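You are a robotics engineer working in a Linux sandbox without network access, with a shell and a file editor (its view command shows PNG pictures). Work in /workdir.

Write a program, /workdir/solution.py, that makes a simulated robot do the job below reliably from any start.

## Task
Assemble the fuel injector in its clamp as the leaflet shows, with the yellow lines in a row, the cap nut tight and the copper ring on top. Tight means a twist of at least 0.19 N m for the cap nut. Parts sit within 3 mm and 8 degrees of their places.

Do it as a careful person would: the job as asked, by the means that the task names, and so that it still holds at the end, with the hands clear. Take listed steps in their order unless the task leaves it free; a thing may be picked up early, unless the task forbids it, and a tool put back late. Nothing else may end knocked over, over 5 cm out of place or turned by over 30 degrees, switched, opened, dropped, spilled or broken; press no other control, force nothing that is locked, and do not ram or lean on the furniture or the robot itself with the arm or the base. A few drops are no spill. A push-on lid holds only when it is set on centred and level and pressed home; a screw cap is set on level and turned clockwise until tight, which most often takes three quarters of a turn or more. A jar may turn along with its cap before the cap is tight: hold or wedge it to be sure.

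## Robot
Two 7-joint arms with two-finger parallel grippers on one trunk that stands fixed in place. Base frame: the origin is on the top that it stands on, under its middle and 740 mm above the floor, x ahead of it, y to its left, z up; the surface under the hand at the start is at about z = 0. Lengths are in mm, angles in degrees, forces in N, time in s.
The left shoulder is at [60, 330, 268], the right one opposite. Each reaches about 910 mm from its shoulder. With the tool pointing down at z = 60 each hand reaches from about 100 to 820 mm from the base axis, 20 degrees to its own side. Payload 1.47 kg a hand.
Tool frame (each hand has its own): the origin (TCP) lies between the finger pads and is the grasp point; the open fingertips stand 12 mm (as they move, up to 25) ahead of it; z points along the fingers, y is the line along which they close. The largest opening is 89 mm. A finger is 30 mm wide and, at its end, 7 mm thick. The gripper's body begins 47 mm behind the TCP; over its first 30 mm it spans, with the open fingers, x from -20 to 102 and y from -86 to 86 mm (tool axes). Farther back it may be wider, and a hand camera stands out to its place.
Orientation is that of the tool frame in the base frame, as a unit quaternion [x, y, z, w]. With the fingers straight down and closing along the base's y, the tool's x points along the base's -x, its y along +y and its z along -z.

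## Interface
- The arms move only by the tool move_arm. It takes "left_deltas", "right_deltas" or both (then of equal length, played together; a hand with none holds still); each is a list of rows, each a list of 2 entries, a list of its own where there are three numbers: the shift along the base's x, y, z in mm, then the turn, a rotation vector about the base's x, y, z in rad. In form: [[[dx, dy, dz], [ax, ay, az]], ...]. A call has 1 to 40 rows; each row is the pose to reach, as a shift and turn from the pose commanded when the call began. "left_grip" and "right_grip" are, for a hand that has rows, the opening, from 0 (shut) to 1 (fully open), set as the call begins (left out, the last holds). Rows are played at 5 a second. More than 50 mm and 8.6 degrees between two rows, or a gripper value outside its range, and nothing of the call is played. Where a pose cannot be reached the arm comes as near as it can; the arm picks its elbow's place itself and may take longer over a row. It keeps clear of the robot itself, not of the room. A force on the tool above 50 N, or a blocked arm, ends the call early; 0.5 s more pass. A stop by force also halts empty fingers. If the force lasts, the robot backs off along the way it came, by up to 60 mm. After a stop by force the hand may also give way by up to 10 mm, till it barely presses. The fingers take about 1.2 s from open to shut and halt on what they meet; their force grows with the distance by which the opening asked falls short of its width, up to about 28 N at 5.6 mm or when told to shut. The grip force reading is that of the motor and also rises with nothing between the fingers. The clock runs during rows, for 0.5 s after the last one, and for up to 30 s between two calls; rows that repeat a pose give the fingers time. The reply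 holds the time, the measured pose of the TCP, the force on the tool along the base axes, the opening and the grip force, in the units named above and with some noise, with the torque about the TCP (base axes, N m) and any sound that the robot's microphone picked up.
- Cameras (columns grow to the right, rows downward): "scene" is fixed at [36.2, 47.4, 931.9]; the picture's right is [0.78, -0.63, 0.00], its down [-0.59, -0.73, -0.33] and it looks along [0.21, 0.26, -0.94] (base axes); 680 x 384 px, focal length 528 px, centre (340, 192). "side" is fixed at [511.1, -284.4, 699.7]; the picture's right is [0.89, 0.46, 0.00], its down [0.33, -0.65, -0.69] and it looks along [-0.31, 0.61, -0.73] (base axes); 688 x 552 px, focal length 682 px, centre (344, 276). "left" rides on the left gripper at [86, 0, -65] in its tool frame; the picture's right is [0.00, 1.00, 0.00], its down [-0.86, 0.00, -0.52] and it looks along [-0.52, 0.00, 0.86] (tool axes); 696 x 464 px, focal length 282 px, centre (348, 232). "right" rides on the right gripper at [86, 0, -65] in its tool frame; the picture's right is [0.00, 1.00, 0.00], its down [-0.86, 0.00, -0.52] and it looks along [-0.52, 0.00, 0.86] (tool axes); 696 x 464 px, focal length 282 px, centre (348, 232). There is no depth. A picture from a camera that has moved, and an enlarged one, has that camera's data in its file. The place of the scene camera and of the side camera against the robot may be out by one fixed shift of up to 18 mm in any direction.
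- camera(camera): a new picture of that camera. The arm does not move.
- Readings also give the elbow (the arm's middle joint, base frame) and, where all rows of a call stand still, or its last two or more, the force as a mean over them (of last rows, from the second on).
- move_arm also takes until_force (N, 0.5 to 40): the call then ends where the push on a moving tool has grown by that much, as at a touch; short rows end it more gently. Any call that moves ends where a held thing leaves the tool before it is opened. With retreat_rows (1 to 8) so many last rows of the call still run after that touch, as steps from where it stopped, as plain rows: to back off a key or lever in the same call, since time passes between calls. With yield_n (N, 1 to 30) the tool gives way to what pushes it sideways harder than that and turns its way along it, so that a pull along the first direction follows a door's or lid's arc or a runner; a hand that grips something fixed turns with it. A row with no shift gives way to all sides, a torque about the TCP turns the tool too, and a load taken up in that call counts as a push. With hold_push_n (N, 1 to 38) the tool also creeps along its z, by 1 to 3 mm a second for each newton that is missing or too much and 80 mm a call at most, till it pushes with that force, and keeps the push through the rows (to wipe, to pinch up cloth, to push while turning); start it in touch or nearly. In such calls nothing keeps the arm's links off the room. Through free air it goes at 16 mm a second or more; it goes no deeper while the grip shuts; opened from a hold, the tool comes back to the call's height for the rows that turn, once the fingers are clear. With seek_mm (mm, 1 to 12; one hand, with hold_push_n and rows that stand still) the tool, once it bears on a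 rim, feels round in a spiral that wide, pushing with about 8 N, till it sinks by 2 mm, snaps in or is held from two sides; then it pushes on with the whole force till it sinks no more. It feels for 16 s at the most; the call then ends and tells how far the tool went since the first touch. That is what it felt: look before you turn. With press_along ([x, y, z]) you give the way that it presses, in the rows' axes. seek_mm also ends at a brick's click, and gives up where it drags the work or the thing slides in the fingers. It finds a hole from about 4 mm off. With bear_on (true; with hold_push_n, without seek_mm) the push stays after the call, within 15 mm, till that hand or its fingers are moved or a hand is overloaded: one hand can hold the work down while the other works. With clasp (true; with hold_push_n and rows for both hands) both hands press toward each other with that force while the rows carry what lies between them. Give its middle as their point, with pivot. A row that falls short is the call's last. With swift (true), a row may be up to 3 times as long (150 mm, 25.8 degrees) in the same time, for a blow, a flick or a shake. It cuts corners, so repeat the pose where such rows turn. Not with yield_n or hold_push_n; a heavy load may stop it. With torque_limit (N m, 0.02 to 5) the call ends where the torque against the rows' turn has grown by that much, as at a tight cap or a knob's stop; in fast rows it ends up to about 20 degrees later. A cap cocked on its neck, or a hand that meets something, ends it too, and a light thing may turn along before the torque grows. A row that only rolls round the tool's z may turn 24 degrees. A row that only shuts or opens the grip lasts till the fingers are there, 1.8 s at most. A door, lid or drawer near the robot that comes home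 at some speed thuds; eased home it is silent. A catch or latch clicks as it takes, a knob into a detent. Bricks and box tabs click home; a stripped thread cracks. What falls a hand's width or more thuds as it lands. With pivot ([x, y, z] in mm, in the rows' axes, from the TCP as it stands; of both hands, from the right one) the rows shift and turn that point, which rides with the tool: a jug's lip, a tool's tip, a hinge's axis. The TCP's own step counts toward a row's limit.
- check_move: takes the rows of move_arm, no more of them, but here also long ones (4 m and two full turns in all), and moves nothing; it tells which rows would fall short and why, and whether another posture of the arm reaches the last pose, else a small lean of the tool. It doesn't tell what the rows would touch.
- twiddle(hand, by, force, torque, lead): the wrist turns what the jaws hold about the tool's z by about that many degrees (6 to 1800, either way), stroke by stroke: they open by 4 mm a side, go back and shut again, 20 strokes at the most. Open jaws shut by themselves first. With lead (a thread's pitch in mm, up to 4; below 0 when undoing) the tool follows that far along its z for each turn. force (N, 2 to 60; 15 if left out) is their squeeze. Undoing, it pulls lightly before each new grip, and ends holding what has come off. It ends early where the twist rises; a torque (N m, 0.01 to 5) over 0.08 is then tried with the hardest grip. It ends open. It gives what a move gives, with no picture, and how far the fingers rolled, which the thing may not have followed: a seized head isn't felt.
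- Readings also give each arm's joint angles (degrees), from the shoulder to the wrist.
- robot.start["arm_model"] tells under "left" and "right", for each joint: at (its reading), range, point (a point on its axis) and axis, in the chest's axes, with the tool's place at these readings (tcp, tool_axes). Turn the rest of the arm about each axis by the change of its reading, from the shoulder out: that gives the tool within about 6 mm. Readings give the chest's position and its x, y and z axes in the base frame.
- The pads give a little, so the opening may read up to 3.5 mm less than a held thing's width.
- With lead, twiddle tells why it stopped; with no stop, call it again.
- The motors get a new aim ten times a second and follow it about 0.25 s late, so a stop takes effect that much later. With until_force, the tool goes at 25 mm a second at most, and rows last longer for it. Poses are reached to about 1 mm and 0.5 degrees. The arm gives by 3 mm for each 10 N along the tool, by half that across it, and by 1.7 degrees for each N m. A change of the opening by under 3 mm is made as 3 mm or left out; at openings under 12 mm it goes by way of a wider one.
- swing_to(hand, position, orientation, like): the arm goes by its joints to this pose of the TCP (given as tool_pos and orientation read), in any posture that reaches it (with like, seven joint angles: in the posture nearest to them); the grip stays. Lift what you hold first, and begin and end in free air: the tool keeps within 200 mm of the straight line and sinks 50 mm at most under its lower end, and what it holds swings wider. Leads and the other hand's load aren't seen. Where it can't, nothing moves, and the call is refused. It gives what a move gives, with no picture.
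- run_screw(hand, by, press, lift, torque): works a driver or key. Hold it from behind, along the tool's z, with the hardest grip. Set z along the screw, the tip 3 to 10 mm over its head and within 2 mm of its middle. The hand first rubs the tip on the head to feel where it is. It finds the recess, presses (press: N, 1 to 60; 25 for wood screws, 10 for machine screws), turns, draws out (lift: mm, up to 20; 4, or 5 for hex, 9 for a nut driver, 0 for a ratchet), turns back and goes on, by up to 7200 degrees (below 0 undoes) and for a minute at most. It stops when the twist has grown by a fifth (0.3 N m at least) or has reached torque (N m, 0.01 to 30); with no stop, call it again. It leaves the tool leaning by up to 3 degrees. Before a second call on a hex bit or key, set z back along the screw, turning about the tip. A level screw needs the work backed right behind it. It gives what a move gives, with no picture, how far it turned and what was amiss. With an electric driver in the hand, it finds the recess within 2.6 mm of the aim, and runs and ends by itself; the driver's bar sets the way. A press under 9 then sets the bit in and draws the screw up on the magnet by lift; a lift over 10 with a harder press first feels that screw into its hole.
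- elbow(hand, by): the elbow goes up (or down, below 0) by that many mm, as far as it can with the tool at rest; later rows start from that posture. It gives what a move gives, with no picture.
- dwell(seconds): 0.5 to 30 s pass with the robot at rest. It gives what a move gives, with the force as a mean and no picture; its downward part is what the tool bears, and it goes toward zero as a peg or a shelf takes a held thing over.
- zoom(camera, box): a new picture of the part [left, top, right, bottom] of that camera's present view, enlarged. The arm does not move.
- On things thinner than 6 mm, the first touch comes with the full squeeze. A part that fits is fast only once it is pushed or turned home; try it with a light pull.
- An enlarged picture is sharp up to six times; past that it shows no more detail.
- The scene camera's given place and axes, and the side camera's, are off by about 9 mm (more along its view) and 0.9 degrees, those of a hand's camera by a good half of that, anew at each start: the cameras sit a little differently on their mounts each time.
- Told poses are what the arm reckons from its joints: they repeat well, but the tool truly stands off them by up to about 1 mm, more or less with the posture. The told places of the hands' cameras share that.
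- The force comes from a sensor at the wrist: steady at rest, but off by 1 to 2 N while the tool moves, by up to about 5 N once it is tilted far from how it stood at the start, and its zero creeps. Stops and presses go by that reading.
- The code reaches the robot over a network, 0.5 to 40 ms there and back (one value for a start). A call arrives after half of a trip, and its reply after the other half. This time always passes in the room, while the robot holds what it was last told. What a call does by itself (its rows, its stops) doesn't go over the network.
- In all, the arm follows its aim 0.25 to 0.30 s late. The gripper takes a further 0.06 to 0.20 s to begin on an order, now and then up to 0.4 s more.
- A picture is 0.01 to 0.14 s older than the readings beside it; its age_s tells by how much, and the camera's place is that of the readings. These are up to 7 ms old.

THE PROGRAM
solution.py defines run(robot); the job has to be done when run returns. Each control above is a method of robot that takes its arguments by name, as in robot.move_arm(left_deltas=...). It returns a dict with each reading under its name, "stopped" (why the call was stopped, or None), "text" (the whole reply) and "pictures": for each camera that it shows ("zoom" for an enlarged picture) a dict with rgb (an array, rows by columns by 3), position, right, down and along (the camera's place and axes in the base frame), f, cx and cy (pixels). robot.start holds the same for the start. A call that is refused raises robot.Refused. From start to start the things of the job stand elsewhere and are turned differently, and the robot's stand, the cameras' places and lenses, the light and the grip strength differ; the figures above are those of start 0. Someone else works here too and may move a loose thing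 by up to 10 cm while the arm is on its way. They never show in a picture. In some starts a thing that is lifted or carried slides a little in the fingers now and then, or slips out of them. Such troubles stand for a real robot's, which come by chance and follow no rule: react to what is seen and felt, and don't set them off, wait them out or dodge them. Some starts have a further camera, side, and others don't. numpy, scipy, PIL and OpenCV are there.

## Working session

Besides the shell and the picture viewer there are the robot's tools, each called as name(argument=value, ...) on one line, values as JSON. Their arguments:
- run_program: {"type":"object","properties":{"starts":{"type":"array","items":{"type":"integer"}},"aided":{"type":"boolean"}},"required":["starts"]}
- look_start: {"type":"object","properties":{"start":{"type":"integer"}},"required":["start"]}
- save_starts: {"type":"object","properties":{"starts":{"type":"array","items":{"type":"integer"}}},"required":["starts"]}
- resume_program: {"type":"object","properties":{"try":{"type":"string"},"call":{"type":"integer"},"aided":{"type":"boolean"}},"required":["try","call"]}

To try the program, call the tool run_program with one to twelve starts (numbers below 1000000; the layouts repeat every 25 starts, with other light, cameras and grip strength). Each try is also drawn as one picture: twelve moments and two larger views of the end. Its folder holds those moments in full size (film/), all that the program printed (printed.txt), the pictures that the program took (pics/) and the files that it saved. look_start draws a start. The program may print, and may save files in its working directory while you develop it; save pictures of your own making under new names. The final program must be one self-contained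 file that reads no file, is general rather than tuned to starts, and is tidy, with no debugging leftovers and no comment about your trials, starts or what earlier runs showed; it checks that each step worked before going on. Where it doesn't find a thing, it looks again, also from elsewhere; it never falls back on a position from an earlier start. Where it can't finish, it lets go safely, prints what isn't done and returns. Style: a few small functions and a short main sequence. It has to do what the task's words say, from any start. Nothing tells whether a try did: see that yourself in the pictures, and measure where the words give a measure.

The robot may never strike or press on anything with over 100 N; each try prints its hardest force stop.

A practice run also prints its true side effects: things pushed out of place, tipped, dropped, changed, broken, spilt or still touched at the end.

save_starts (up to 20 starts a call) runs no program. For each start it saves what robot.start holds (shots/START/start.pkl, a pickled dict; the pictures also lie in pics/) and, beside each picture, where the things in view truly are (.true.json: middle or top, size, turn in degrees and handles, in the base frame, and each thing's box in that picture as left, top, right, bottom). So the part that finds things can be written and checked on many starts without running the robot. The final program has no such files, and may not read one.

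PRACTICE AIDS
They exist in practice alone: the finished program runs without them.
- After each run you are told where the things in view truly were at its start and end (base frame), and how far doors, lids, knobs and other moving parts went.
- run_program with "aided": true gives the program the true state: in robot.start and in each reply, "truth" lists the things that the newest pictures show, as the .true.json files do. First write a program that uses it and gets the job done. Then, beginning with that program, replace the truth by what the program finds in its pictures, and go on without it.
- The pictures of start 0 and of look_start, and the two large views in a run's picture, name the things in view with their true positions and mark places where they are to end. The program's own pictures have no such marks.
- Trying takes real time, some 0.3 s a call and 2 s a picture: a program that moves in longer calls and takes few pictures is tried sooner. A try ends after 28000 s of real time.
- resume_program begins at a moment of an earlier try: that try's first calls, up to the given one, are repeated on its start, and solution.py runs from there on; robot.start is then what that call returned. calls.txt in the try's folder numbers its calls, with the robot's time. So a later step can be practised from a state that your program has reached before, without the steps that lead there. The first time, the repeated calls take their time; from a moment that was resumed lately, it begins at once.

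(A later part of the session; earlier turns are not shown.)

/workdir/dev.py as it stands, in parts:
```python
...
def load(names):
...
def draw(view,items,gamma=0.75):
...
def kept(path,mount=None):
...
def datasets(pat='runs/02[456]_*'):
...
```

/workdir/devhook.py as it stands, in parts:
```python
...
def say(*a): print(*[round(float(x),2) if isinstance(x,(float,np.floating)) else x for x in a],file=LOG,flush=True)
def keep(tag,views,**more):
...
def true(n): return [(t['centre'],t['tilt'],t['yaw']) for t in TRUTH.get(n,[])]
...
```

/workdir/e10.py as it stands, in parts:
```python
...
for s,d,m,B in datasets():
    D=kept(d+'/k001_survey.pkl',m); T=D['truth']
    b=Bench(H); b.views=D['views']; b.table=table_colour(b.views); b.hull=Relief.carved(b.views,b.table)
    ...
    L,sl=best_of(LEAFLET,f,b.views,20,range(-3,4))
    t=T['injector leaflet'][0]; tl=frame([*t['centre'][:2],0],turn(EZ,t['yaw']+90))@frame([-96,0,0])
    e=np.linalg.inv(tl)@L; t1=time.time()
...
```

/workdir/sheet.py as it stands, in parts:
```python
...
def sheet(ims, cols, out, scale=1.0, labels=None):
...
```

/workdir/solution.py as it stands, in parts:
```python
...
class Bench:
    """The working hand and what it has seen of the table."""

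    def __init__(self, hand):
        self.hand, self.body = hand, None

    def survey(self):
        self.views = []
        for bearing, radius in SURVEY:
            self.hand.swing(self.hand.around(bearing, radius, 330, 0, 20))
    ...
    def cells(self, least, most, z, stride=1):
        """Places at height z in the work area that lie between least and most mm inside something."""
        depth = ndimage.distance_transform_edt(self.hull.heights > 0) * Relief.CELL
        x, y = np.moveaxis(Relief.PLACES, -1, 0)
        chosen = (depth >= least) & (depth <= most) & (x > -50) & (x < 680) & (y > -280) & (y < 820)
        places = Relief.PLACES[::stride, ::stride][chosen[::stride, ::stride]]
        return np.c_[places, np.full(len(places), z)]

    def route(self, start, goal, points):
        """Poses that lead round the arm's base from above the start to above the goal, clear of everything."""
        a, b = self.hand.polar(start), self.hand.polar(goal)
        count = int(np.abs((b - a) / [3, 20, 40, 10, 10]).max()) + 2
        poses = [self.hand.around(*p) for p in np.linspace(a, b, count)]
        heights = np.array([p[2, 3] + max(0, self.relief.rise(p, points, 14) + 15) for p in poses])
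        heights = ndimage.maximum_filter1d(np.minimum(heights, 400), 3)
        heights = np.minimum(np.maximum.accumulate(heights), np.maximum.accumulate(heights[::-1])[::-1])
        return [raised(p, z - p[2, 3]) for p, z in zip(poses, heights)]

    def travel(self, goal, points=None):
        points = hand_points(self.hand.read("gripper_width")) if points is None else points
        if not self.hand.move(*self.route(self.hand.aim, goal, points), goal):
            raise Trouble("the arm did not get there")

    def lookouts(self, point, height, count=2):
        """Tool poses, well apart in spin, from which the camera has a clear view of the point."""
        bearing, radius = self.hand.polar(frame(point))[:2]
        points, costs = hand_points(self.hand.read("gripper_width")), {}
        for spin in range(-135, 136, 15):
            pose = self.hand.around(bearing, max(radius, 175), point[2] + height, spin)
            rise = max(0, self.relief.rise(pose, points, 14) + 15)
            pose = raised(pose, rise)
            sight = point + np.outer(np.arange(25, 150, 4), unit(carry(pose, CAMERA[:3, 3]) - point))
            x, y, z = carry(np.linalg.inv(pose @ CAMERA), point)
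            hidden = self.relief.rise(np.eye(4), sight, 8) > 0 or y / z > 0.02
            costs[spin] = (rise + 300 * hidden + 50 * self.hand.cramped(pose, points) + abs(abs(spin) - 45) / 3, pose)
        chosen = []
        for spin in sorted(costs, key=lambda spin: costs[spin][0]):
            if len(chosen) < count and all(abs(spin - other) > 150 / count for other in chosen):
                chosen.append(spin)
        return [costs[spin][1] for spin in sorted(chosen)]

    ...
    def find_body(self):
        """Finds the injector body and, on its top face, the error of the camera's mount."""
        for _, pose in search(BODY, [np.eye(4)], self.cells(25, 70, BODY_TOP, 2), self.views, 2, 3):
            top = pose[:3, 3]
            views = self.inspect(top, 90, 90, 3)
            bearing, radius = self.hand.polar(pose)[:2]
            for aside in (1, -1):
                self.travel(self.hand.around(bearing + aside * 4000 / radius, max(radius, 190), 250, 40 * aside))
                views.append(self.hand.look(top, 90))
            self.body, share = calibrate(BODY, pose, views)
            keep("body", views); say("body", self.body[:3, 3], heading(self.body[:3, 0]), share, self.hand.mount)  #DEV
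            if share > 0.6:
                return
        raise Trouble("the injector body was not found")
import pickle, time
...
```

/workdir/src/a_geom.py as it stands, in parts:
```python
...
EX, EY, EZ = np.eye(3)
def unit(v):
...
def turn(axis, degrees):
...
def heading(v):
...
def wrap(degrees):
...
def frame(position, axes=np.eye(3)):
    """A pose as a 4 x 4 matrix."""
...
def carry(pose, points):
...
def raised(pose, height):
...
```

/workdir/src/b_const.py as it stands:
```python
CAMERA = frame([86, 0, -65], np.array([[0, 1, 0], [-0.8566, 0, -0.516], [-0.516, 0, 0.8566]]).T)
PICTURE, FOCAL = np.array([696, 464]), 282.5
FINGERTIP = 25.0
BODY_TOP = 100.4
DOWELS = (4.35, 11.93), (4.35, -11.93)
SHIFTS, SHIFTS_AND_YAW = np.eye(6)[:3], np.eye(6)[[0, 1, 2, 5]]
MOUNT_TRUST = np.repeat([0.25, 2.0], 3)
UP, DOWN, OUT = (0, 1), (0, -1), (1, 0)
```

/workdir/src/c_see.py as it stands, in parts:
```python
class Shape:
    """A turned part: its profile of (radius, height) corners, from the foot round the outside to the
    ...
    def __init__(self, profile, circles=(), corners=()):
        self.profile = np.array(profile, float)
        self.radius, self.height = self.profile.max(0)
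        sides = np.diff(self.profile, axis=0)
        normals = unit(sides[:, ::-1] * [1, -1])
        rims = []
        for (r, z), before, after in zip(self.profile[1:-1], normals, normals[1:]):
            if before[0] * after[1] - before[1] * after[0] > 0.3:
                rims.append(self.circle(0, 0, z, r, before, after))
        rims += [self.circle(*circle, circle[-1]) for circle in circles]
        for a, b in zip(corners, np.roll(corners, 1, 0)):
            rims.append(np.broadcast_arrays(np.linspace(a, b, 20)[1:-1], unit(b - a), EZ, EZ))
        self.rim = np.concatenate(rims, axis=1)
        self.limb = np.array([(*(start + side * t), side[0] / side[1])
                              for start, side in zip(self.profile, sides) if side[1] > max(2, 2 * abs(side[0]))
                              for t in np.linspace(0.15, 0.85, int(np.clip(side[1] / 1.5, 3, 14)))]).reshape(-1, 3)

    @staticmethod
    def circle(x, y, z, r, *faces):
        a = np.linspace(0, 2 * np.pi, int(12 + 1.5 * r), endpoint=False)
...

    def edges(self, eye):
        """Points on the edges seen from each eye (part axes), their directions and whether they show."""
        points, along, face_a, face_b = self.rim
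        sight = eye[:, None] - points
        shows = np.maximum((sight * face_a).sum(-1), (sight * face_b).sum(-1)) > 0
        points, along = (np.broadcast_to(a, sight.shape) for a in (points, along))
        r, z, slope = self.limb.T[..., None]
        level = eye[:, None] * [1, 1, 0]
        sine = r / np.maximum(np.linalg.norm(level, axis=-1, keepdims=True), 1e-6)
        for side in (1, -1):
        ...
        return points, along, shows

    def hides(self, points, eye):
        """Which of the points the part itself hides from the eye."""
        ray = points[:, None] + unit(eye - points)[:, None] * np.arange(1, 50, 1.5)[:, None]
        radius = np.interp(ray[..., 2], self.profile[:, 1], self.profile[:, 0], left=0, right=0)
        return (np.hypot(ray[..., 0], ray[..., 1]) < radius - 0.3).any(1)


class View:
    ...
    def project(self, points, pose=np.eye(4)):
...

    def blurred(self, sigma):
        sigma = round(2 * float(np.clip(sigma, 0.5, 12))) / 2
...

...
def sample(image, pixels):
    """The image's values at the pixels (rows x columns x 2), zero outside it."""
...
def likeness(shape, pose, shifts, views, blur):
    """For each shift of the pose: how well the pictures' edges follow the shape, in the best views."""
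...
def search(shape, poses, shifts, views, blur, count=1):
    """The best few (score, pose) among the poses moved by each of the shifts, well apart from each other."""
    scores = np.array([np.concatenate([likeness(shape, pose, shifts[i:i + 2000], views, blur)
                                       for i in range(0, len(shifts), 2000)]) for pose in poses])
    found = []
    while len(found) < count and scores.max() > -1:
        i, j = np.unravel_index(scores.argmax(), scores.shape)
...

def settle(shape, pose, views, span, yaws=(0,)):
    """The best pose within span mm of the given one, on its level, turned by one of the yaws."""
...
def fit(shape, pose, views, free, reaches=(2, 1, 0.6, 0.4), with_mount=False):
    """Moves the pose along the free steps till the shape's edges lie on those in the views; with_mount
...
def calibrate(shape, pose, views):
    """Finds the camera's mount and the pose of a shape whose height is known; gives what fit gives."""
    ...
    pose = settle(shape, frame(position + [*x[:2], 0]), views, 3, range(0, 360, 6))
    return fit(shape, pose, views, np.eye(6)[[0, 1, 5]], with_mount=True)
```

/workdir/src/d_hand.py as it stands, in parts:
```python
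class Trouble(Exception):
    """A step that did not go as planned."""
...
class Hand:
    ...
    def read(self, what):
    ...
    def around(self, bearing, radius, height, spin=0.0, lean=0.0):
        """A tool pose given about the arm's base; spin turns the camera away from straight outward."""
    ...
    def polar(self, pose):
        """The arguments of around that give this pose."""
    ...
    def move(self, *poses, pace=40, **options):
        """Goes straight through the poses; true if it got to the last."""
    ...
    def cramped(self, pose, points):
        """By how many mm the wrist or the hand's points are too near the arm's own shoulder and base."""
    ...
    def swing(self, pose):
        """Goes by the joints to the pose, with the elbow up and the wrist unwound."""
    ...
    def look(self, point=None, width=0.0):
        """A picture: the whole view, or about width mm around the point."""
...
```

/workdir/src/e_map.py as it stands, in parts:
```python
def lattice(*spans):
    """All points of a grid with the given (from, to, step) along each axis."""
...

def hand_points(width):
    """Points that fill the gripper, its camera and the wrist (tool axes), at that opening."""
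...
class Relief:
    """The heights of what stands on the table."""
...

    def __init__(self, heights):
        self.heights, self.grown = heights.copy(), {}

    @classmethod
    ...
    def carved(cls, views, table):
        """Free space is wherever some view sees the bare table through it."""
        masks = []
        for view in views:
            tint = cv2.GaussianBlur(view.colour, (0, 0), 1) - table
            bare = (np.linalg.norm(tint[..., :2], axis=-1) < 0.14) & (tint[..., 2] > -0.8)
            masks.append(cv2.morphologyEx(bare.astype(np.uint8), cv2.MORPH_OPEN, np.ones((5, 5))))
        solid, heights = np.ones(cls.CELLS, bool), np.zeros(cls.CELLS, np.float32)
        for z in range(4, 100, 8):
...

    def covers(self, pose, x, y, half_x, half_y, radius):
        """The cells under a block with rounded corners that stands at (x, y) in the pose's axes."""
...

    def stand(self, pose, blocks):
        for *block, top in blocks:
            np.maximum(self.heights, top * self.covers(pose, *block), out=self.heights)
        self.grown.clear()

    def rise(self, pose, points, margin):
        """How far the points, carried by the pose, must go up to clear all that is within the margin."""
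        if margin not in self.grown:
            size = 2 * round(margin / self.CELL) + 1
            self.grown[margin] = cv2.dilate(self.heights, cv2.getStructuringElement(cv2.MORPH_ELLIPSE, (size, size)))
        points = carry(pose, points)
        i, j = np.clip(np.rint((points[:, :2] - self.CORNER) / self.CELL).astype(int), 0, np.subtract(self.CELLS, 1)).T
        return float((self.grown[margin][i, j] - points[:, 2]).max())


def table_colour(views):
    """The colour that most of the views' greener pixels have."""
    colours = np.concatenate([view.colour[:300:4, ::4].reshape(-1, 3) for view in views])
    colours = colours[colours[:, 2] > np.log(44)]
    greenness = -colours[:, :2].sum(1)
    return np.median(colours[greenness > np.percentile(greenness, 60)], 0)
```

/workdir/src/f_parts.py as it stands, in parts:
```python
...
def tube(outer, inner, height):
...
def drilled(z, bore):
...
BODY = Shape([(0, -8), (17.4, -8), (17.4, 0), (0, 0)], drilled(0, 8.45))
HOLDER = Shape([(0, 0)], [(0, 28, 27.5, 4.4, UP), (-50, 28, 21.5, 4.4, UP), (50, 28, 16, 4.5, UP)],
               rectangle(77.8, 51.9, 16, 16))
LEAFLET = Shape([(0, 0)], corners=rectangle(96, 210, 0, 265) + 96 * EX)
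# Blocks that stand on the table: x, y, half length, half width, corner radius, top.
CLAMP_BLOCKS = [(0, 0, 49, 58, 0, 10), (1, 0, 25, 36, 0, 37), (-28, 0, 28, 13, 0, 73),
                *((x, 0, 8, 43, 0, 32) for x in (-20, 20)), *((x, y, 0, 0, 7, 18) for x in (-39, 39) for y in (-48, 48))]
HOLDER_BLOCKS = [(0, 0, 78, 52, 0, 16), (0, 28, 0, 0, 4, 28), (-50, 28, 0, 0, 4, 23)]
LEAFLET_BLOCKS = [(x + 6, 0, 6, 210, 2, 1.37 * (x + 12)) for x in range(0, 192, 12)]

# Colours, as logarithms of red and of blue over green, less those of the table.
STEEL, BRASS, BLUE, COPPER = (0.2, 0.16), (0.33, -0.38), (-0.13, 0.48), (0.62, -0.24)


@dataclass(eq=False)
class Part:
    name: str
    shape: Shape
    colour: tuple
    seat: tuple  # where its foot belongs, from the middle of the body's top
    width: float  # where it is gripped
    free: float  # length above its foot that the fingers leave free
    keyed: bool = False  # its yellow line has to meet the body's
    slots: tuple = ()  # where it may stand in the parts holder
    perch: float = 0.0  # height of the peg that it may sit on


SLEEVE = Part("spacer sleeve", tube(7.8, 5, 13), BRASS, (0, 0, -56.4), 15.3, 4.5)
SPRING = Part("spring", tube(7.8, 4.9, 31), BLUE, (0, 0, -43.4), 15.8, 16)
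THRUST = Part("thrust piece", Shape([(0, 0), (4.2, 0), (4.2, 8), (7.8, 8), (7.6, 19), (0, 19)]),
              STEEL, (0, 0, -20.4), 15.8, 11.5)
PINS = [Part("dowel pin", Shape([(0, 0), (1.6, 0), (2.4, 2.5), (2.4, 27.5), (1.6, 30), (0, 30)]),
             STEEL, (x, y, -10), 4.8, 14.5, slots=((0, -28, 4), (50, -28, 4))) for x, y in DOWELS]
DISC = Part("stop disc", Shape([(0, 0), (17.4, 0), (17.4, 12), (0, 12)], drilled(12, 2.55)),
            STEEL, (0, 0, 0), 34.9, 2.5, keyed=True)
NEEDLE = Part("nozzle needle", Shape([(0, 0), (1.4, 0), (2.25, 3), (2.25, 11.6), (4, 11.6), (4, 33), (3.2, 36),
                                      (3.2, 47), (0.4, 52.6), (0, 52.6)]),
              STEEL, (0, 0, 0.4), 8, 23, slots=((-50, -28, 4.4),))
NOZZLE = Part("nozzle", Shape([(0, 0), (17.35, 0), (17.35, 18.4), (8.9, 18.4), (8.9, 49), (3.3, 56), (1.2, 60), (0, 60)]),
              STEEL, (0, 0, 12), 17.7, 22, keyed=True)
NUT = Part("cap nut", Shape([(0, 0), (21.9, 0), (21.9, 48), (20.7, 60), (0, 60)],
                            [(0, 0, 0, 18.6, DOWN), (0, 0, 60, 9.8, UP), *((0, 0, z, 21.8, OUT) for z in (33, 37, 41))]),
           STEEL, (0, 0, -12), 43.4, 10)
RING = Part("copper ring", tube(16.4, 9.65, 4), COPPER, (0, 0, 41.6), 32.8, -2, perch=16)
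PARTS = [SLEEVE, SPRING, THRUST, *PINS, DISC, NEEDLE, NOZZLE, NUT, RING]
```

```bash
cd /workdir && python - <<'E'
p='src/f_parts.py'; s=open(p).read()
a=s.index('@dataclass')
s=s[:a].replace("(0.2, 0.16), (0.33, -0.38), (-0.13, 0.48), (0.62, -0.24)","(0.2, 0.17), (0.33, -0.34), (-0.1, 0.46), (0.66, -0.25)")+'''@dataclass(eq=False)
class Part:
    name: str
    shape: Shape
    colour: tuple
    seat: tuple  # where its foot belongs, from the middle of the body's top
    width: float  # where it is gripped
    free: float  # length above its foot that the fingers leave free
    keyed: bool = False  # its yellow line has to meet the body's
    slot: tuple = None  # where it stands in the parts holder
    perch: float = 0.0  # height of the peg that it may sit on


SLEEVE = Part("spacer sleeve", tube(7.8, 5, 13), BRASS, (0, 0, -56.4), 15.3, 4.5)
SPRING = Part("spring", tube(7.8, 4.9, 31), BLUE, (0, 0, -43.4), 15.8, 16)
THRUST = Part("thrust piece", Shape([(0, 0), (4.2, 0), (4.2, 8), (7.8, 8), (7.6, 19), (0, 19)]),
              STEEL, (0, 0, -20.4), 15.8, 11.5)
PINS = [Part("dowel pin", Shape([(0, 0), (1.4, 0), (2.5, 2.5), (2.5, 27.5), (1.4, 30), (0, 30)]),
             STEEL, (x, y, -10), 4.8, 14.5, slot=(slot, -28, 4.2)) for (x, y), slot in zip(DOWELS, (50, 0))]
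DISC = Part("stop disc", Shape([(0, 0), (17.4, 0), (17.4, 12), (0, 12)], drilled(12, 2.55)),
            STEEL, (0, 0, 0), 34.9, 2.5, keyed=True)
NEEDLE = Part("nozzle needle", Shape([(0, 0), (1.4, 0), (2.25, 3), (2.25, 11.6), (4, 11.6), (4, 34), (2.9, 36),
                                      (2.9, 47), (0.45, 52.6), (0, 52.6)]),
              STEEL, (0, 0, 0.4), 8, 23, slot=(-50, -28, 4.6))
NOZZLE = Part("nozzle", Shape([(0, 0), (17.35, 0), (17.35, 18.4), (8.9, 18.4), (8.9, 49), (3.3, 56), (1.2, 60), (0, 60)]),
              STEEL, (0, 0, 12), 17.7, 22, keyed=True)
NUT = Part("cap nut", Shape([(0, 0), (21.8, 0), (21.8, 48), (20.7, 60), (0, 60)],
                            [(0, 0, 0, 18.6, DOWN), (0, 0, 60, 9.4, UP), *((0, 0, z, 21.7, OUT) for z in (33, 37, 41))]),
           STEEL, (0, 0, -12), 43.4, 10)
RING = Part("copper ring", tube(16.4, 9.65, 4), COPPER, (0, 0, 41.6), 32.8, -2, perch=16)
PARTS = [SLEEVE, SPRING, THRUST, *PINS, DISC, NEEDLE, NOZZLE, NUT, RING]
'''
open(p,'w').write(s)
p='src/c_see.py'; s=open(p).read()
s=s.replace('''for t in np.linspace(0.15, 0.85, int(np.clip(side[1] / 1.5, 3, 14)))]).reshape(-1, 3)
''','''for t in np.linspace(0.15, 0.85, int(np.clip(side[1] / 1.5, 3, 14)))]).reshape(-1, 3)
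        box = lattice(*[(-self.radius, self.radius, 1.3)] * 2, (0, self.height, 1.3))
        self.solid = box[self.depth(box) >= 0]
''')
s=s.replace('''    def hides(self, points, eye):
        """Which of the points the part itself hides from the eye."""
        ray = points[:, None] + unit(eye - points)[:, None] * np.arange(1, 50, 1.5)[:, None]
        radius = np.interp(ray[..., 2], self.profile[:, 1], self.profile[:, 0], left=0, right=0)
        return (np.hypot(ray[..., 0], ray[..., 1]) < radius - 0.3).any(1)
''','''    def depth(self, points):
        """How far the points lie within the part's side."""
        return np.interp(points[..., 2] * 0.999, *self.profile.T[::-1], 0, 0) - np.linalg.norm(points[..., :2], axis=-1)

    def hides(self, points, eye):
        """Which of the points the part itself hides from the eye."""
        return (self.depth(points[:, None] + unit(eye - points)[:, None] * np.arange(1, 50, 1.5)[:, None]) > 0.3).any(1)
''')
open(p,'w').write(s)
E
cat > e11.py <<'E'
import dev; dev.load('abcdefg'); from dev import *
class H: shoulder=np.array([60,330,268.])
def mask(view,table,colour,tol=0.16):
    return (np.linalg.norm(view.colour[...,:2]-table[:2]-colour,axis=-1)<tol).astype(np.float32)
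def attitudes(part):
    sh=part.shape
    up=[frame([0,0,z]) for z in {0,part.perch}]
    lying=[frame([0,0,sh.radius],turn(EZ,y)@turn(EY,90))@frame([0,0,-sh.height/2]) for y in range(0,360,20)]
    return up+(lying if sh.height>sh.radius else [])
def add(rel,pts):
    i,j=np.clip(np.rint((pts[:,:2]-rel.CORNER)/rel.CELL).astype(int),0,np.subtract(rel.CELLS,1)).T
    np.maximum.at(rel.heights,(i,j),pts[:,2])
sel=[int(a) for a in sys.argv[1:]]
for s,d,m,B in datasets():
    if s not in sel: continue
    D=kept(d+'/k001_survey.pkl',m); T=D['truth']; views=D['views']; table=table_colour(views)
    t=T['injector leaflet'][0]; L=frame([*t['centre'][:2],0],turn(EZ,t['yaw']+90))@frame([-96,0,0])
    t=T['parts holder'][0]; Hh=frame([*t['centre'][:2],0],turn(EZ,t['yaw']))
    known=Relief(np.zeros(Relief.CELLS,np.float32)); known.stand(B,CLAMP_BLOCKS+[(0,0,0,0,20,100)]); known.stand(Hh,HOLDER_BLOCKS); known.stand(L,LEAFLET_BLOCKS); known.stand(frame(H.shoulder),[(0,0,0,0,58,200)])
    for p in (*PINS,NEEDLE): add(known,carry(Hh@frame(p.slot),p.shape.solid))
    bare=[cv2.erode(mask(v,table,(0,0),0.14)*(v.colour[...,2]-table[2]>-0.8),np.ones((3,3))) for v in views]
    x,y=np.moveaxis(Relief.PLACES,-1,0)
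    area=(x>-50)&(x<680)&(y>-100)&(y<820)&(np.hypot(x-B[0,3],y-B[1,3])<420)
    line=f'{s}'; t0=time.time()
    for part in (RING,NUT,NOZZLE,DISC,SPRING,SLEEVE,THRUST):
        sh=part.shape
        ground=ndimage.maximum_filter(known.heights,int(sh.radius*.7)|1)
        pts=np.dstack([Relief.PLACES,ground+part.perch+min(sh.height,2*sh.radius,18)-1])
        votes=0; solid=area&(ground<=16)
        for v,b_ in zip(views,bare):
            px=v.project(pts); k=int(sh.radius*1.0)|1
            solid&=sample(cv2.blur(b_,(k,k)),px)<0.4
            votes+=sample(cv2.blur(mask(v,table,part.colour),(k,k)),px)>0.25
        ok=solid&(votes>=2); st=1+(sh.radius>10)
        cells=np.dstack([Relief.PLACES,ground])[::st,::st][ok[::st,::st]]
        f=search(sh,attitudes(part),cells,views,sh.radius/10,3) if len(cells) else []
        c=np.array(T[part.name][0]['centre']); e=[np.linalg.norm(carry(p,[0,0,sh.height/2])-c) for _,p in f]
        k=int(np.argmin(e)) if f else -1
        lie=f and (f[k][1][2,2]<.5)!=(T[part.name][0]['tilt']>45)
        line+=f' |{part.name[-4:]} n{len(cells)} '+(f'{"#"+str(k)+" " if k else ""}{"LIE " if lie else ""}e{e[k]:.0f} '+'/'.join(f'{q*100:.0f}' for q,_ in f[:2]) if f else 'NONE')
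        if f: add(known,carry(f[0][1],sh.solid))
    print(line,round(time.time()-t0),flush=True)
E
(timeout 500 python e11.py 32 39 40 > o1.txt &  timeout 500 python e11.py 28 38 44 > o2.txt; wait); cat o1.txt o2.txt
```

```text
32 |ring n25 e2 42/9 | nut n2123 e3 30/23 |zzle n2178 e1 46/28 |disc n2104 e0 40/14 |ring n90 e1 64 |eeve n61 LIE e2 62 |iece n12075 e2 52/30 28
39 |ring n52 e1 79/38 | nut n958 e1 32/21 |zzle n921 e1 53/30 |disc n913 e2 45/10 |ring n88 e3 63 |eeve n74 e1 79 |iece n5219 e2 43/30 12
40 |ring n51 e1 79/31 | nut n1009 e4 31/19 |zzle n966 e2 43/28 |disc n953 e1 42/11 |ring n61 e2 67 |eeve n84 e2 77/7 |iece n5056 e2 50/33 12
28 |ring n46 e1 78/21 | nut n1954 e2 35/22 |zzle n2022 #1 e0 25/20 |disc n1991 #2 e246 15/13 |ring n92 e2 51/12 |eeve n116 e1 72/26 |iece n11641 e2 53/30 26
38 |ring n59 e4 73/22 | nut n1600 e2 30/24 |zzle n1641 e3 39/31 |disc n1592 e2 43/13 |ring n90 e3 62/31 |eeve n103 e1 78 |iece n8765 e4 58/31 21
44 |ring n43 e1 78/32 | nut n976 e1 34/25 |zzle n984 e0 59/31 |disc n1006 e3 36/11 |ring n65 e2 48 |eeve n65 e0 80 |iece n6281 e1 54/30 14
```

```bash
cd /workdir && cat > e12.py <<'E'
import dev; dev.load('abcdefg'); from dev import *
ims=[]
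for s,d,m,B in datasets():
    if s not in (28,33,38,43): continue
    for n,sc in (('nozzle',400),('stop-disc',400),('spacer-sleeve',400)):
        g=glob.glob(d+f'/k*_{n}.pkl')
        if not g: ims+=[np.zeros((220,220,3),np.uint8)]*2; continue
        D=kept(g[0],m)
        for v in D['views']: ims.append(cv2.resize(cv2.getRectSubPix(draw(v,[]),(sc,sc),(348,232)),(220,220),interpolation=cv2.INTER_AREA))
sheet(ims,6,'v/a.png')
E
python e12.py; grep -h "check_move" -A3 runs/*/calls.txt | head -5 | cut -c1-300; grep -h "fall short" runs/*/printed.txt runs/*/log.txt | head -5 | cut -c1-400; python -c "
import pickle; d=pickle.load(open('/workdir/shots/0/start.pkl','rb')); print(d['arm_model']['left']['range'])"
```

```text
2 3.6 s check_move
3 3.6 s check_move
4 3.6 s check_move
5 3.6 s check_move
6 3.6 s check_move
25 180 left hand would fall short: row 7, 8, 9, 10, 11, 12, 13, 14, 15 (row 7: joint 4 at its end (1 is at the shoulder); short by 10.0 mm and 0.0 degrees; no clear posture reaches the last pose from here; it does with the tool turned by [0.0, 30.0, 0.0] degrees about the base axes)
25 90 left hand would fall short: row 7, 8, 9, 10, 11, 12, 13, 14, 15 (row 7: joint 4 at its end (1 is at the shoulder); short by 10.0 mm and 0.0 degrees; no clear posture reaches the last pose from here)
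25 270 left hand would fall short: row 7, 8, 9, 10, 11, 12, 13, 14, 15 (row 7: joint 4 at its end (1 is at the shoulder); short by 10.0 mm and 0.0 degrees; no clear posture reaches the last pose from here)
130 180 left hand would fall short: row 12, 13, 14, 15 (row 12: the arm would meet the robot's body; short by 10.0 mm and 0.0 degrees; no clear posture reaches the last pose from here; it does with the tool turned by [-21.0, 21.0, 0.0] degrees about the base axes)
130 90 left hand would fall short: row 9, 10, 11, 12, 13, 14, 15 (row 9: the arm would meet the robot's body; short by 8.0 mm and 0.0 degrees; no clear posture reaches the last pose from here)
[[-175.0, 175.0], [-116.0, 118.0], [-175.0, 175.0], [-3.0, 181.0], [-175.0, 175.0], [-95.0, 178.0], [-175.0, 175.0]]
```

View /workdir/v/a.png

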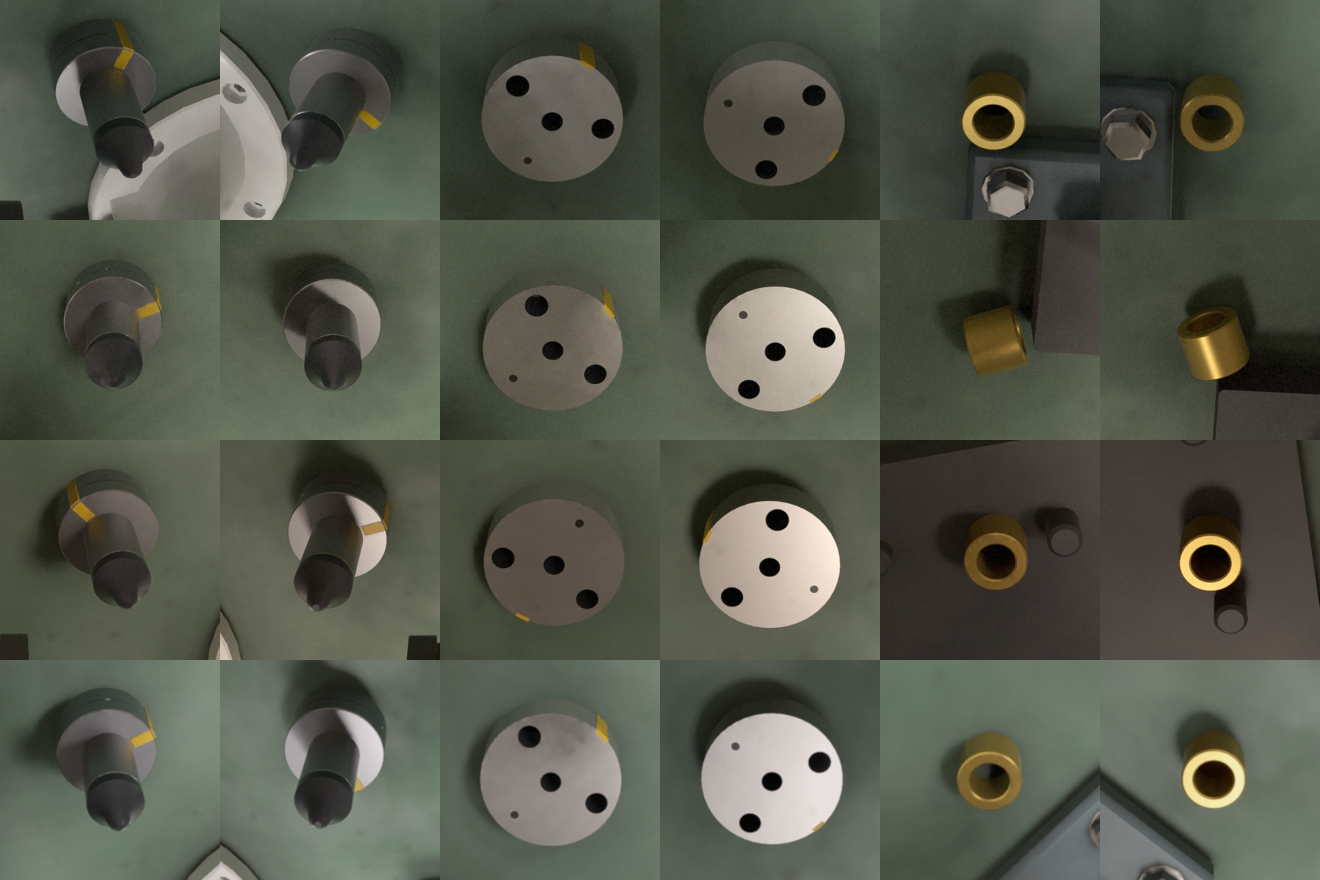

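```bash
cd /workdir && python - <<'E'
p='src/e_map.py'; s=open(p).read()
a=s.index('def lattice'); b=s.index('def hand_points'); lat=s[a:b]; s=s[b:]
open('src/a_geom.py','a').write('\n\n'+lat.rstrip()+'\n')
s=s.replace('''    def __init__(self, heights):
        self.heights, self.grown = heights.copy(), {}
''','''    def __init__(self, heights=0):
        self.heights, self.grown = np.full(self.CELLS, heights, np.float32), {}

    def index(self, points):
        cells = np.rint((points[:, :2] - self.CORNER) / self.CELL).astype(int)
        return tuple(np.clip(cells, 0, np.subtract(self.CELLS, 1)).T)
''')
s=s.replace('''        masks = []
        for view in views:
            tint = cv2.GaussianBlur(view.colour, (0, 0), 1) - table
            bare = (np.linalg.norm(tint[..., :2], axis=-1) < 0.14) & (tint[..., 2] > -0.8)
            masks.append(cv2.morphologyEx(bare.astype(np.uint8), cv2.MORPH_OPEN, np.ones((5, 5))))
''','''        masks = [cv2.morphologyEx(view.bare(table), cv2.MORPH_OPEN, np.ones((5, 5))) for view in views]
''')
a=s.index('    def covers'); b=s.index('def table_colour')
s=s[:a]+'''    def stand(self, pose, blocks):
        """Adds blocks with rounded corners, given in the pose's axes."""
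        places = (self.PLACES - pose[:2, 3]) @ pose[:2, :2]
        for x, y, half_x, half_y, radius, top in blocks:
            covered = (np.maximum(np.abs(places - [x, y]) - [half_x, half_y], 0) ** 2).sum(-1) <= radius ** 2
            np.maximum(self.heights, top * covered, out=self.heights)

    def add(self, points):
        np.maximum.at(self.heights, self.index(points), points[:, 2])

    def widened(self, margin):
        if margin not in self.grown:
            size = 2 * round(margin / self.CELL) + 1
            self.grown[margin] = cv2.dilate(self.heights, cv2.getStructuringElement(cv2.MORPH_ELLIPSE, (size, size)))
        return self.grown[margin]

    def rise(self, points, margin):
        """How far the points must go up to clear all that is within the margin."""
        return float((self.widened(margin)[self.index(points)] - points[:, 2]).max())


'''+s[b:]
open(p,'w').write(s)

p='src/c_see.py'; s=open(p).read()
s=s.replace('''        self.solid = box[self.depth(box) >= 0]
''','''        self.solid, self.middle = box[self.depth(box) >= 0], self.height / 2 * EZ
''')
s=s.replace('''    def edges(self, eye):''','''    def above(self, z):
        """The shape without its edges below that height."""
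        shape = copy(self)
        shape.rim, shape.limb = self.rim[:, self.rim[0, :, 2] > z], self.limb[self.limb[:, 1] > z]
        return shape

    def lying(self, step):
        """Poses on its side over the origin, step degrees apart."""
        return [frame(self.radius * EZ, turn(EZ, yaw) @ turn(EY, 90)) @ frame(-self.middle) for yaw in range(0, 360, step)]

    def edges(self, eye):''')
s=s.replace('''    def blurred(self, sigma):''','''    def tinted(self, table, tint):
        """The pixels whose colour differs from the table's by about that tint."""
        return np.float32(np.linalg.norm(self.colour[..., :2] - table[:2] - tint, axis=-1) < 0.15)

    def bare(self, table):
        return self.tinted(table, 0) * (self.colour[..., 2] > table[2] - 0.8)

    def blurred(self, sigma):''')
s=s.replace('''        for i in range(0, len(shifts), 2000)]) for pose in poses])
    found = []
    while len(found) < count and scores.max() > -1:''','''        for i in range(0, len(shifts), 2000)] + [[]]) for pose in poses])
    found = []
    while len(found) < count and (scores > -1).any():''')
open(p,'w').write(s)
p='src/a_geom.py'; s=open(p).read(); s='from copy import copy\n'+s; open(p,'w').write(s)
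p='src/b_const.py'; s=open(p).read()
s=s.replace("SHIFTS, SHIFTS_AND_YAW = np.eye(6)[:3], np.eye(6)[[0, 1, 2, 5]]","SHIFTS, SHIFTS_AND_YAW, SLIDES_AND_YAW = np.eye(6)[:3], np.eye(6)[[0, 1, 2, 5]], np.eye(6)[[0, 1, 5]]")
open(p,'w').write(s)
p='src/f_parts.py'; s=open(p).read()
s=s.replace("CLAMP_BLOCKS = [(0, 0, 49, 58, 0, 10),","CLAMP_BLOCKS = [(0, 0, 0, 0, 19, 100), (0, 0, 49, 58, 0, 10),")
s=s.replace("LEAFLET_BLOCKS =","ARM_BLOCKS = [(0, 0, 0, 0, 70, 14), (0, 0, 0, 0, 48, 200)]\nLEAFLET_BLOCKS =")
open(p,'w').write(s)
E
sed -i 's/np.eye(6)\[\[0, 1, 5\]\], with_mount/SLIDES_AND_YAW, with_mount/' src/c_see.py
cat > src/g_site.py <<'E'
SURVEY = (95, 230), (62, 260), (30, 300), (-5, 300), (-40, 300), (-75, 280), (-45, 450)


def turned_to_line(pose, views, table):
    """The nozzle's pose, turned so that its x axis points at the yellow line on its collar."""
    angles = np.arange(360)
    points = np.array([turn(EZ, angle) @ [r, 0, 18.4] for angle in angles for r in (11, 13, 15)])
    yellow = shown = 0
    for view in views:
        shows = ~NOZZLE.shape.hides(points, carry(np.linalg.inv(pose), view.pose[:3, 3]))
        blue = sample(view.colour[..., 1], view.project(points, pose)[None])[0] - table[1]
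        yellow += (shows * np.clip(-3 * blue, 0, 1)).reshape(360, 3).sum(1)
        shown += shows.reshape(360, 3).sum(1)
    yellow = ndimage.gaussian_filter1d(yellow / np.maximum(shown, 1), 8, mode="wrap")
    if yellow.max() < 0.3:
        raise Trouble("its yellow line was not seen")
    return pose @ frame(0, turn(EZ, yellow.argmax()))


class Bench:
    """The working hand and what it has seen of the table."""

    def __init__(self, hand):
        self.hand, self.body, self.mounted = hand, None, []

    def seat(self, part):
        return self.body @ frame(part.seat)

    def survey(self, aside=0):
        """Looks over the whole table and finds what stands on it."""
        self.views = []
        for bearing, radius in SURVEY:
            self.hand.swing(self.hand.around(bearing - aside, radius, 330, 0, 20))
            self.views.append(self.hand.look())
        self.table = table_colour(self.views)
        self.relief = self.hull = Relief.carved(self.views, self.table)
        if self.body is None:
            self.find_body()
        keep("survey", self.views)  #DEV
        self.find_fixtures()
        self.take_stock()

    def cells(self, least, most, z):
        """Places at height z in the work area that lie between least and most mm inside something."""
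        depth = ndimage.distance_transform_edt(self.hull.heights > 0) * Relief.CELL
        x, y = np.moveaxis(Relief.PLACES, -1, 0)
        chosen = (depth >= least) & (depth <= most) & (x > -50) & (x < 680) & (y > -280) & (y < 820)
        places = Relief.PLACES[::2, ::2][chosen[::2, ::2]]
        return np.c_[places, np.full(len(places), z)]

    def find_body(self):
        """Finds the injector body and, on its top face, the error of the camera's mount."""
        for _, pose in search(BODY, [np.eye(4)], self.cells(25, 70, BODY_TOP), self.views, 2, 3):
            top = pose[:3, 3]
            views = self.inspect(top, 90, 90, 3)
            bearing, radius = self.hand.polar(pose)[:2]
            for aside in (1, -1):
                self.travel(self.hand.around(bearing + aside * 4000 / radius, max(radius, 190), 250, 40 * aside))
                views.append(self.hand.look(top, 90))
            pose, share = calibrate(BODY, pose, views)
            keep("body", views); say("body", pose[:3, 3], heading(pose[:3, 0]), share, self.hand.mount)  #DEV
            if share > 0.55:
                self.body = pose
                return
            self.hand.mount[:] = 0
        raise Trouble("the injector body was not found")

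    def find_outline(self, shape, yaws, cells, blur, ways=(0,)):
        poses = [fit(shape, settle(shape, pose, self.views, 3 * blur, np.add.outer(ways, range(-3, 4)).flat),
                     self.views, SLIDES_AND_YAW, (4, 2))[0]
                 for _, pose in search(shape, [frame(0, turn(EZ, yaw)) for yaw in yaws], cells, self.views, blur, 4)]
        return max(poses, key=lambda pose: likeness(shape, pose, np.zeros((1, 3)), self.views, 0.5))

    def find_fixtures(self):
        cells = self.cells(1, 6, 0)
        leaflet = self.find_outline(LEAFLET, range(-30, 31, 4), cells[cells[:, 0] > self.body[0, 3]], 5)
        self.holder = self.find_outline(HOLDER, range(0, 180, 5), self.cells(44, 62, 0), 3, (0, 180))
        self.fixtures = Relief()
        for pose, blocks in ((self.body, CLAMP_BLOCKS), (self.holder, HOLDER_BLOCKS), (leaflet, LEAFLET_BLOCKS),
                             (frame(self.hand.shoulder), ARM_BLOCKS)):
            self.fixtures.stand(pose, blocks)

    def chart(self, without=None):
        """The relief of the fixtures, of the parts and of whatever else the survey showed."""
        relief = Relief(np.maximum(self.fixtures.heights, self.unknown))
        for part, pose in self.places.items():
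            if part is not without:
                relief.add(carry(pose, part.shape.solid))
        return relief

    def take_stock(self):
        """Notes where each part seems to be; the most distinct ones claim their places first."""
        self.places, self.guesses, self.unknown = {part: self.seat(part) for part in self.mounted}, {}, 0
        for part in (*PINS, NEEDLE, RING, SPRING, SLEEVE, NUT, NOZZLE, DISC, THRUST):
            if part not in self.mounted:
                self.guesses[part] = [self.holder @ frame(part.slot)] if part.slot else self.guess(part)
                if self.guesses[part]:
                    self.places[part] = self.guesses[part][0]
        self.unknown = self.hull.heights * (self.chart().widened(20) == 0)
        self.relief = self.chart()

    def guess(self, part):
        """Poses at which the survey shows something of the part's colour and shape, the best first."""
        shape, patch = part.shape, (int(part.shape.radius) | 1,) * 2
        ground = self.chart().widened(0.7 * shape.radius)
        stride = 1 + (shape.radius > 10)
        near = (ground <= 16) & (np.linalg.norm(Relief.PLACES - self.body[:2, 3], axis=-1) < 450)
        cells = np.dstack([Relief.PLACES, ground])[::stride, ::stride]
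        solid, votes = near[::stride, ::stride], 0
        for view in self.views:
            pixels = view.project(cells + (part.perch + min(shape.height, 2 * shape.radius, 18) - 1) * EZ)
            solid &= sample(cv2.blur(view.bare(self.table), patch), pixels) < 0.6
            votes += sample(cv2.blur(view.tinted(self.table, part.colour), patch), pixels) > 0.25
        on_table = ndimage.minimum_filter(self.hull.heights * (self.fixtures.heights == 0), 25) == 0
        cells = cells[solid & (votes >= 2) & on_table[::stride, ::stride]]
        poses = [frame(part.perch * EZ)] + (shape.lying(20) if shape.height > shape.radius else [np.eye(4)])
        found = [(score - doubt, pose) for doubt, level in ((0, cells[:, 2] == 0), (0.1, cells[:, 2] > 0))
                 for score, pose in search(shape, poses, cells[level], self.views, shape.radius / 12, 3)]
        self.scores = sorted((round(f[0], 2) for f in found), reverse=True); SC[part] = self.scores  #DEV
        return [pose for _, pose in sorted(found, key=lambda item: -item[0])[:3]]

    def measure(self, part, guess, views):
        """The part's pose near the guess, standing or lying, and the share of its edges that the views show."""
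        shape = part.shape.above(13) if part.slot else part.shape
        middle = carry(guess, shape.middle)
        level = part.slot[2] if part.slot else self.fixtures.heights[self.fixtures.index(middle[None])][0]
        shifts = lattice((-8, 8, 1), (-8, 8, 1), (0, 0, 1)) + [*middle[:2], level]
        yaws = range(0, 360, 10 if part is DISC else 360)
        ways = [[frame(z * EZ, turn(EZ, yaw)) for yaw in yaws] for z in {0, part.perch}]
        ways += [shape.lying(10)] if shape.height > shape.radius and not part.slot else []
        fits = [fit(shape, search(shape, poses, shifts, views, 0.6)[0][1], views, SHIFTS_AND_YAW if poses[1:] else SHIFTS,
                    (1.2, 0.7, 0.4, 0.4)) for poses in ways]
        self.fits = [round(f[1], 2) for f in fits]  #DEV
        return max(fits, key=lambda item: item[1])

    def locate(self, part):
        """Looks closely at the places where the part may be, till it is found."""
        for guess in self.guesses[part]:
            views = self.inspect(carry(guess, part.shape.middle), 60 + part.shape.height / 2)
            pose, share = self.measure(part, guess, views)
            keep(part.name, views); say("locate", part.name, carry(pose, part.shape.middle), pose[2, 2], self.fits, true(part.name))  #DEV
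            if share > 0.4:
                self.places[part] = turned_to_line(pose, views, self.table) if part is NOZZLE else pose
                self.relief = self.chart()
                return
        raise Trouble("it was not found")

    def route(self, start, goal, points):
        """Poses that lead round the arm's base from above the start to above the goal, clear of everything."""
        a, b = self.hand.polar(start), self.hand.polar(goal)
        count = int(np.abs((b - a) / [3, 20, 40, 7, 7]).max()) + 2
        poses = [self.hand.around(*p) for p in np.linspace(a, b, count)]
        heights = np.array([p[2, 3] + max(0, self.relief.rise(carry(p, points), 14) + 15) for p in poses])
        heights = ndimage.maximum_filter1d(np.minimum(heights, 400), 3)
        heights = np.minimum(np.maximum.accumulate(heights), np.maximum.accumulate(heights[::-1])[::-1])
        return [raised(p, z - p[2, 3]) for p, z in zip(poses, heights)]

    def travel(self, goal):
        if not self.hand.move(*self.route(self.hand.aim, goal, self.hand.points()), goal):
            raise Trouble("the arm did not get there")

    def lookouts(self, point, height, count):
        """Tool poses, well apart in spin, from which the camera has a clear view of the point."""
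        bearing, radius = self.hand.polar(frame(point))[:2]
        points, costs = self.hand.points(), {}
        for spin in range(-135, 136, 15):
            pose = self.hand.around(bearing, max(radius, 175), point[2] + height, spin)
            rise = max(0, self.relief.rise(carry(pose, points), 14) + 15)
            pose = raised(pose, rise)
            sight = point + np.outer(np.arange(40, 150, 4), unit(carry(pose, CAMERA[:3, 3]) - point))
            x, y, z = carry(np.linalg.inv(pose @ CAMERA), point)
            hidden = self.relief.rise(sight, 8) > 0 or y / z > 0.4
            costs[spin] = (rise + 300 * hidden + 50 * self.hand.cramped(pose, points) + abs(abs(spin) - 45) / 3, pose)
        chosen = []
        for spin in sorted(costs, key=lambda spin: costs[spin][0]):
            if len(chosen) < count and all(abs(spin - other) > 150 / count for other in chosen):
                chosen.append(spin)
        return [costs[spin][1] for spin in sorted(chosen, reverse=self.hand.polar(self.hand.aim)[3] > 0)]

    def inspect(self, point, width, height=115, count=2):
        views = []
        for pose in self.lookouts(point, height, count):
            self.travel(pose)
            views.append(self.hand.look(point, width))
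        return views
E
sed -i 's/reverse=self.hand.polar(self.hand.aim)\[3\] > 0/reverse=bool(self.hand.polar(self.hand.aim)[3] > 0)/' src/g_site.py
cat > e13.py <<'E'
import dev; dev.load('abcdefg'); dev.SC={}; from dev import *
class H: shoulder=np.array([60,330,268.])
sel=[int(a) for a in sys.argv[1:]]
for s,d,m,B in datasets():
    if s not in sel: continue
    D=kept(d+'/k001_survey.pkl',m); T=D['truth']
    b=Bench(H); b.views=D['views']; b.table=table_colour(b.views); b.hull=Relief.carved(b.views,b.table); b.body=B
    t0=time.time(); b.find_fixtures(); t1=time.time(); b.take_stock(); line=f'{s} t{t1-t0:.0f}+{time.time()-t1:.0f}'; R={}
    for part in PARTS:
        if part is PINS[1]: continue
        t=T[part.name][0]; c=np.array(t['centre']); G=b.guesses[part]+(b.guesses[PINS[1]] if part is PINS[0] else [])
        e=[np.linalg.norm(carry(p,part.shape.middle)-c) for p in G]; k=int(np.argmin(e)) if e else None
        if k is None or e[k]>6 or (k and not part.slot): line+=f' [{part.name} #{k} e{e[k] if e else 0:.0f} {SC.get(part)}]'
        if k is None or e[k]>12: continue
        g=glob.glob(d+f'/k*_{part.name.replace(" ","-")}.pkl')
        if not g: continue
        V=kept(g[0],m); p,q=b.measure(part,G[k],V['views']); t=V['truth'][part.name]; t=min(t,key=lambda t:np.linalg.norm(t['centre']-c))
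        if part is NOZZLE: p=turned_to_line(p,V['views'],b.table)
        e=carry(p,part.shape.middle)-t['centre']; lie=abs(p[2,2])<.5; ye=wrap(heading(p[:3,2 if lie else 0])-t['yaw']+90) if lie or part.keyed else 0
        if part in(SLEEVE,SPRING): ye=wrap(2*ye)/2
        b.places[part if k==0 or not part.slot else PINS[1]]=p
        R[part.name]=(e,ye,q,sorted(b.fits)[::-1],SC.get(part))
        if abs(e).max()>1.5 or abs(ye)>3 or q<.5 or lie!=(t['tilt']>45): line+=f' <{part.name} {e.round(1)} y{ye:.0f} {b.fits}>'
    pickle.dump(dict(R=R,places=[b.places.get(p) for p in PARTS],fixtures=b.fixtures.heights,unknown=b.unknown,body=B,T=T),open(f'v/site{s%25}.pkl','wb'))
    print(line,flush=True)
E
export OMP_NUM_THREADS=1 OPENBLAS_NUM_THREADS=1; (timeout 570 python e13.py $(seq 25 2 49) > o1.txt 2>&1 &  timeout 570 python e13.py $(seq 26 2 49) > o2.txt 2>&1; wait); sort o1.txt o2.txt | sed 's/np.float..//g' | tr -s ' '
```

```text
25 t10+43 [stop disc #1 e228 [(0.13), (0.13), (0.12), (0.03), (0.02), (0.02)]] [nozzle #2 e91 [(0.34), (0.21), (0.21), (0.1), (0.07), (0.07)]]
26 t8+35
27 t10+37 [stop disc #0 e83 [(0.23), (0.12), (0.12), (0.03), (0.02), (0.02)]] [nozzle #1 e2 [(0.41), (0.4), (0.19), (0.08), (0.07), (0.06)]] <cap nut [ 1.9 -0.9 -0.2] y-0 [0.49, 0.68]>
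28 t10+38 <spring [7.1 3.1 7.8] y0 [0.63, 0.61]> [stop disc #2 e507 [(0.13), (0.12), (0.11), (0.08), (0.05), (0.05)]] [nozzle #1 e0 [(0.25), (0.2), (0.18), (0.1), (0.08), (0.07)]]
29 t9+30 <cap nut [-0.8 0.7 0.6] y2 [0.31, 0.49]>
30 t10+35 [stop disc #0 e186 [(0.2), (0.12), (0.12), (0.1), (0.03), (0.02)]] [nozzle #1 e1 [(0.34), (0.31), (0.2), (0.11), (0.09), (0.08)]] <cap nut [-2.8 1.6 1.1] y2 [0.43, 0.54]>
31 t8+37 [stop disc #0 e284 [(0.18), (0.14), (0.13), (0.05), (0.02), (0.02)]] [nozzle #1 e1 [(0.42), (0.36), (0.21), (0.11), (0.07), (0.07)]] <cap nut [-0.8 0.3 0.4] y-1 [0.19, 0.44]>
32 t7+42 <cap nut [-1. -1.3 -0.3] y-0 [0.21, 0.5]>
33 t9+47 <spacer sleeve [ 0.1 -2.9 -0.3] y-2 [0.71, 0.75]> <spring [-1.1 -1.7 -8.2] y79 [0.59, 0.59]> <thrust piece [-1.5 -2.3 -0.1] y0 [0.67, 0.61]> [stop disc #0 e248 [(0.17), (0.13), (0.12), (0.05), (0.03), (0.02)]] [nozzle #0 e83 [(0.31), (0.2), (0.2), (0.11), (0.08), (0.08)]] [cap nut #1 e11 [(0.26), (0.23), (0.21), (0.12), (0.1), (0.09)]] <cap nut [1.1 0.7 0.3] y5 [0.57, 0.61]> <copper ring [-3.2 0.7 -0.4] y0 [0.63, 0.8]>
34 t10+38 <spring [-0.1 -0.5 -1.7] y0 [0.81, 0.54]>
35 t9+52 [stop disc #1 e87 [(0.18), (0.18), (0.14), (0.07), (0.03), (0.03)]] [nozzle #2 e166 [(0.34), (0.2), (0.2), (0.1), (0.1), (0.09)]] [cap nut #2 e1 [(0.23), (0.23), (0.23), (0.1), (0.09), (0.08)]] <cap nut [-2.2 -2.9 0.5] y2 [0.31, 0.42]>
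36 t9+37 <spring [-0.5 -0.1 -1.8] y0 [0.81, 0.5]> <cap nut [ 1.2 1.3 -0.6] y3 [0.37, 0.44]>
37 t11+44
38 t10+42 <spring [-0.6 -0.3 -2.2] y0 [0.81, 0.64]> <cap nut [ 1.9 -9.4 -0.1] y-179 [0.4, 0.54]>
39 t10+29 <spring [ 0.1 -0.2 -1.9] y0 [0.83, 0.52]>
40 t10+27
41 t10+26 <spring [-0.1 -0.4 -1.6] y0 [0.84, 0.54]> <cap nut [-0.8 -2.2 0.1] y-3 [0.46, 0.55]>
42 t9+28 <cap nut [-0.5 1. -0. ] y-3 [0.19, 0.35]>
43 t8+26 <cap nut [-0.6 -0.1 0.1] y0 [0.15, 0.44]>
44 t9+31 <spring [ 2. 0.2 -0.9] y0 [0.84, 0.38]>
45 t8+33 [stop disc #0 e216 [(0.22), (0.16), (0.15), (0.02), (0.01), (0.01)]] [nozzle #0 e176 [(0.29), (0.25), (0.2), (0.08), (0.08), (0.06)]] [cap nut #1 e3 [(0.29), (0.23), (0.19), (0.06), (0.05), (0.04)]]
46 t9+37 <cap nut [2.3 1.7 0.3] y1 [0.28, 0.55]>
```

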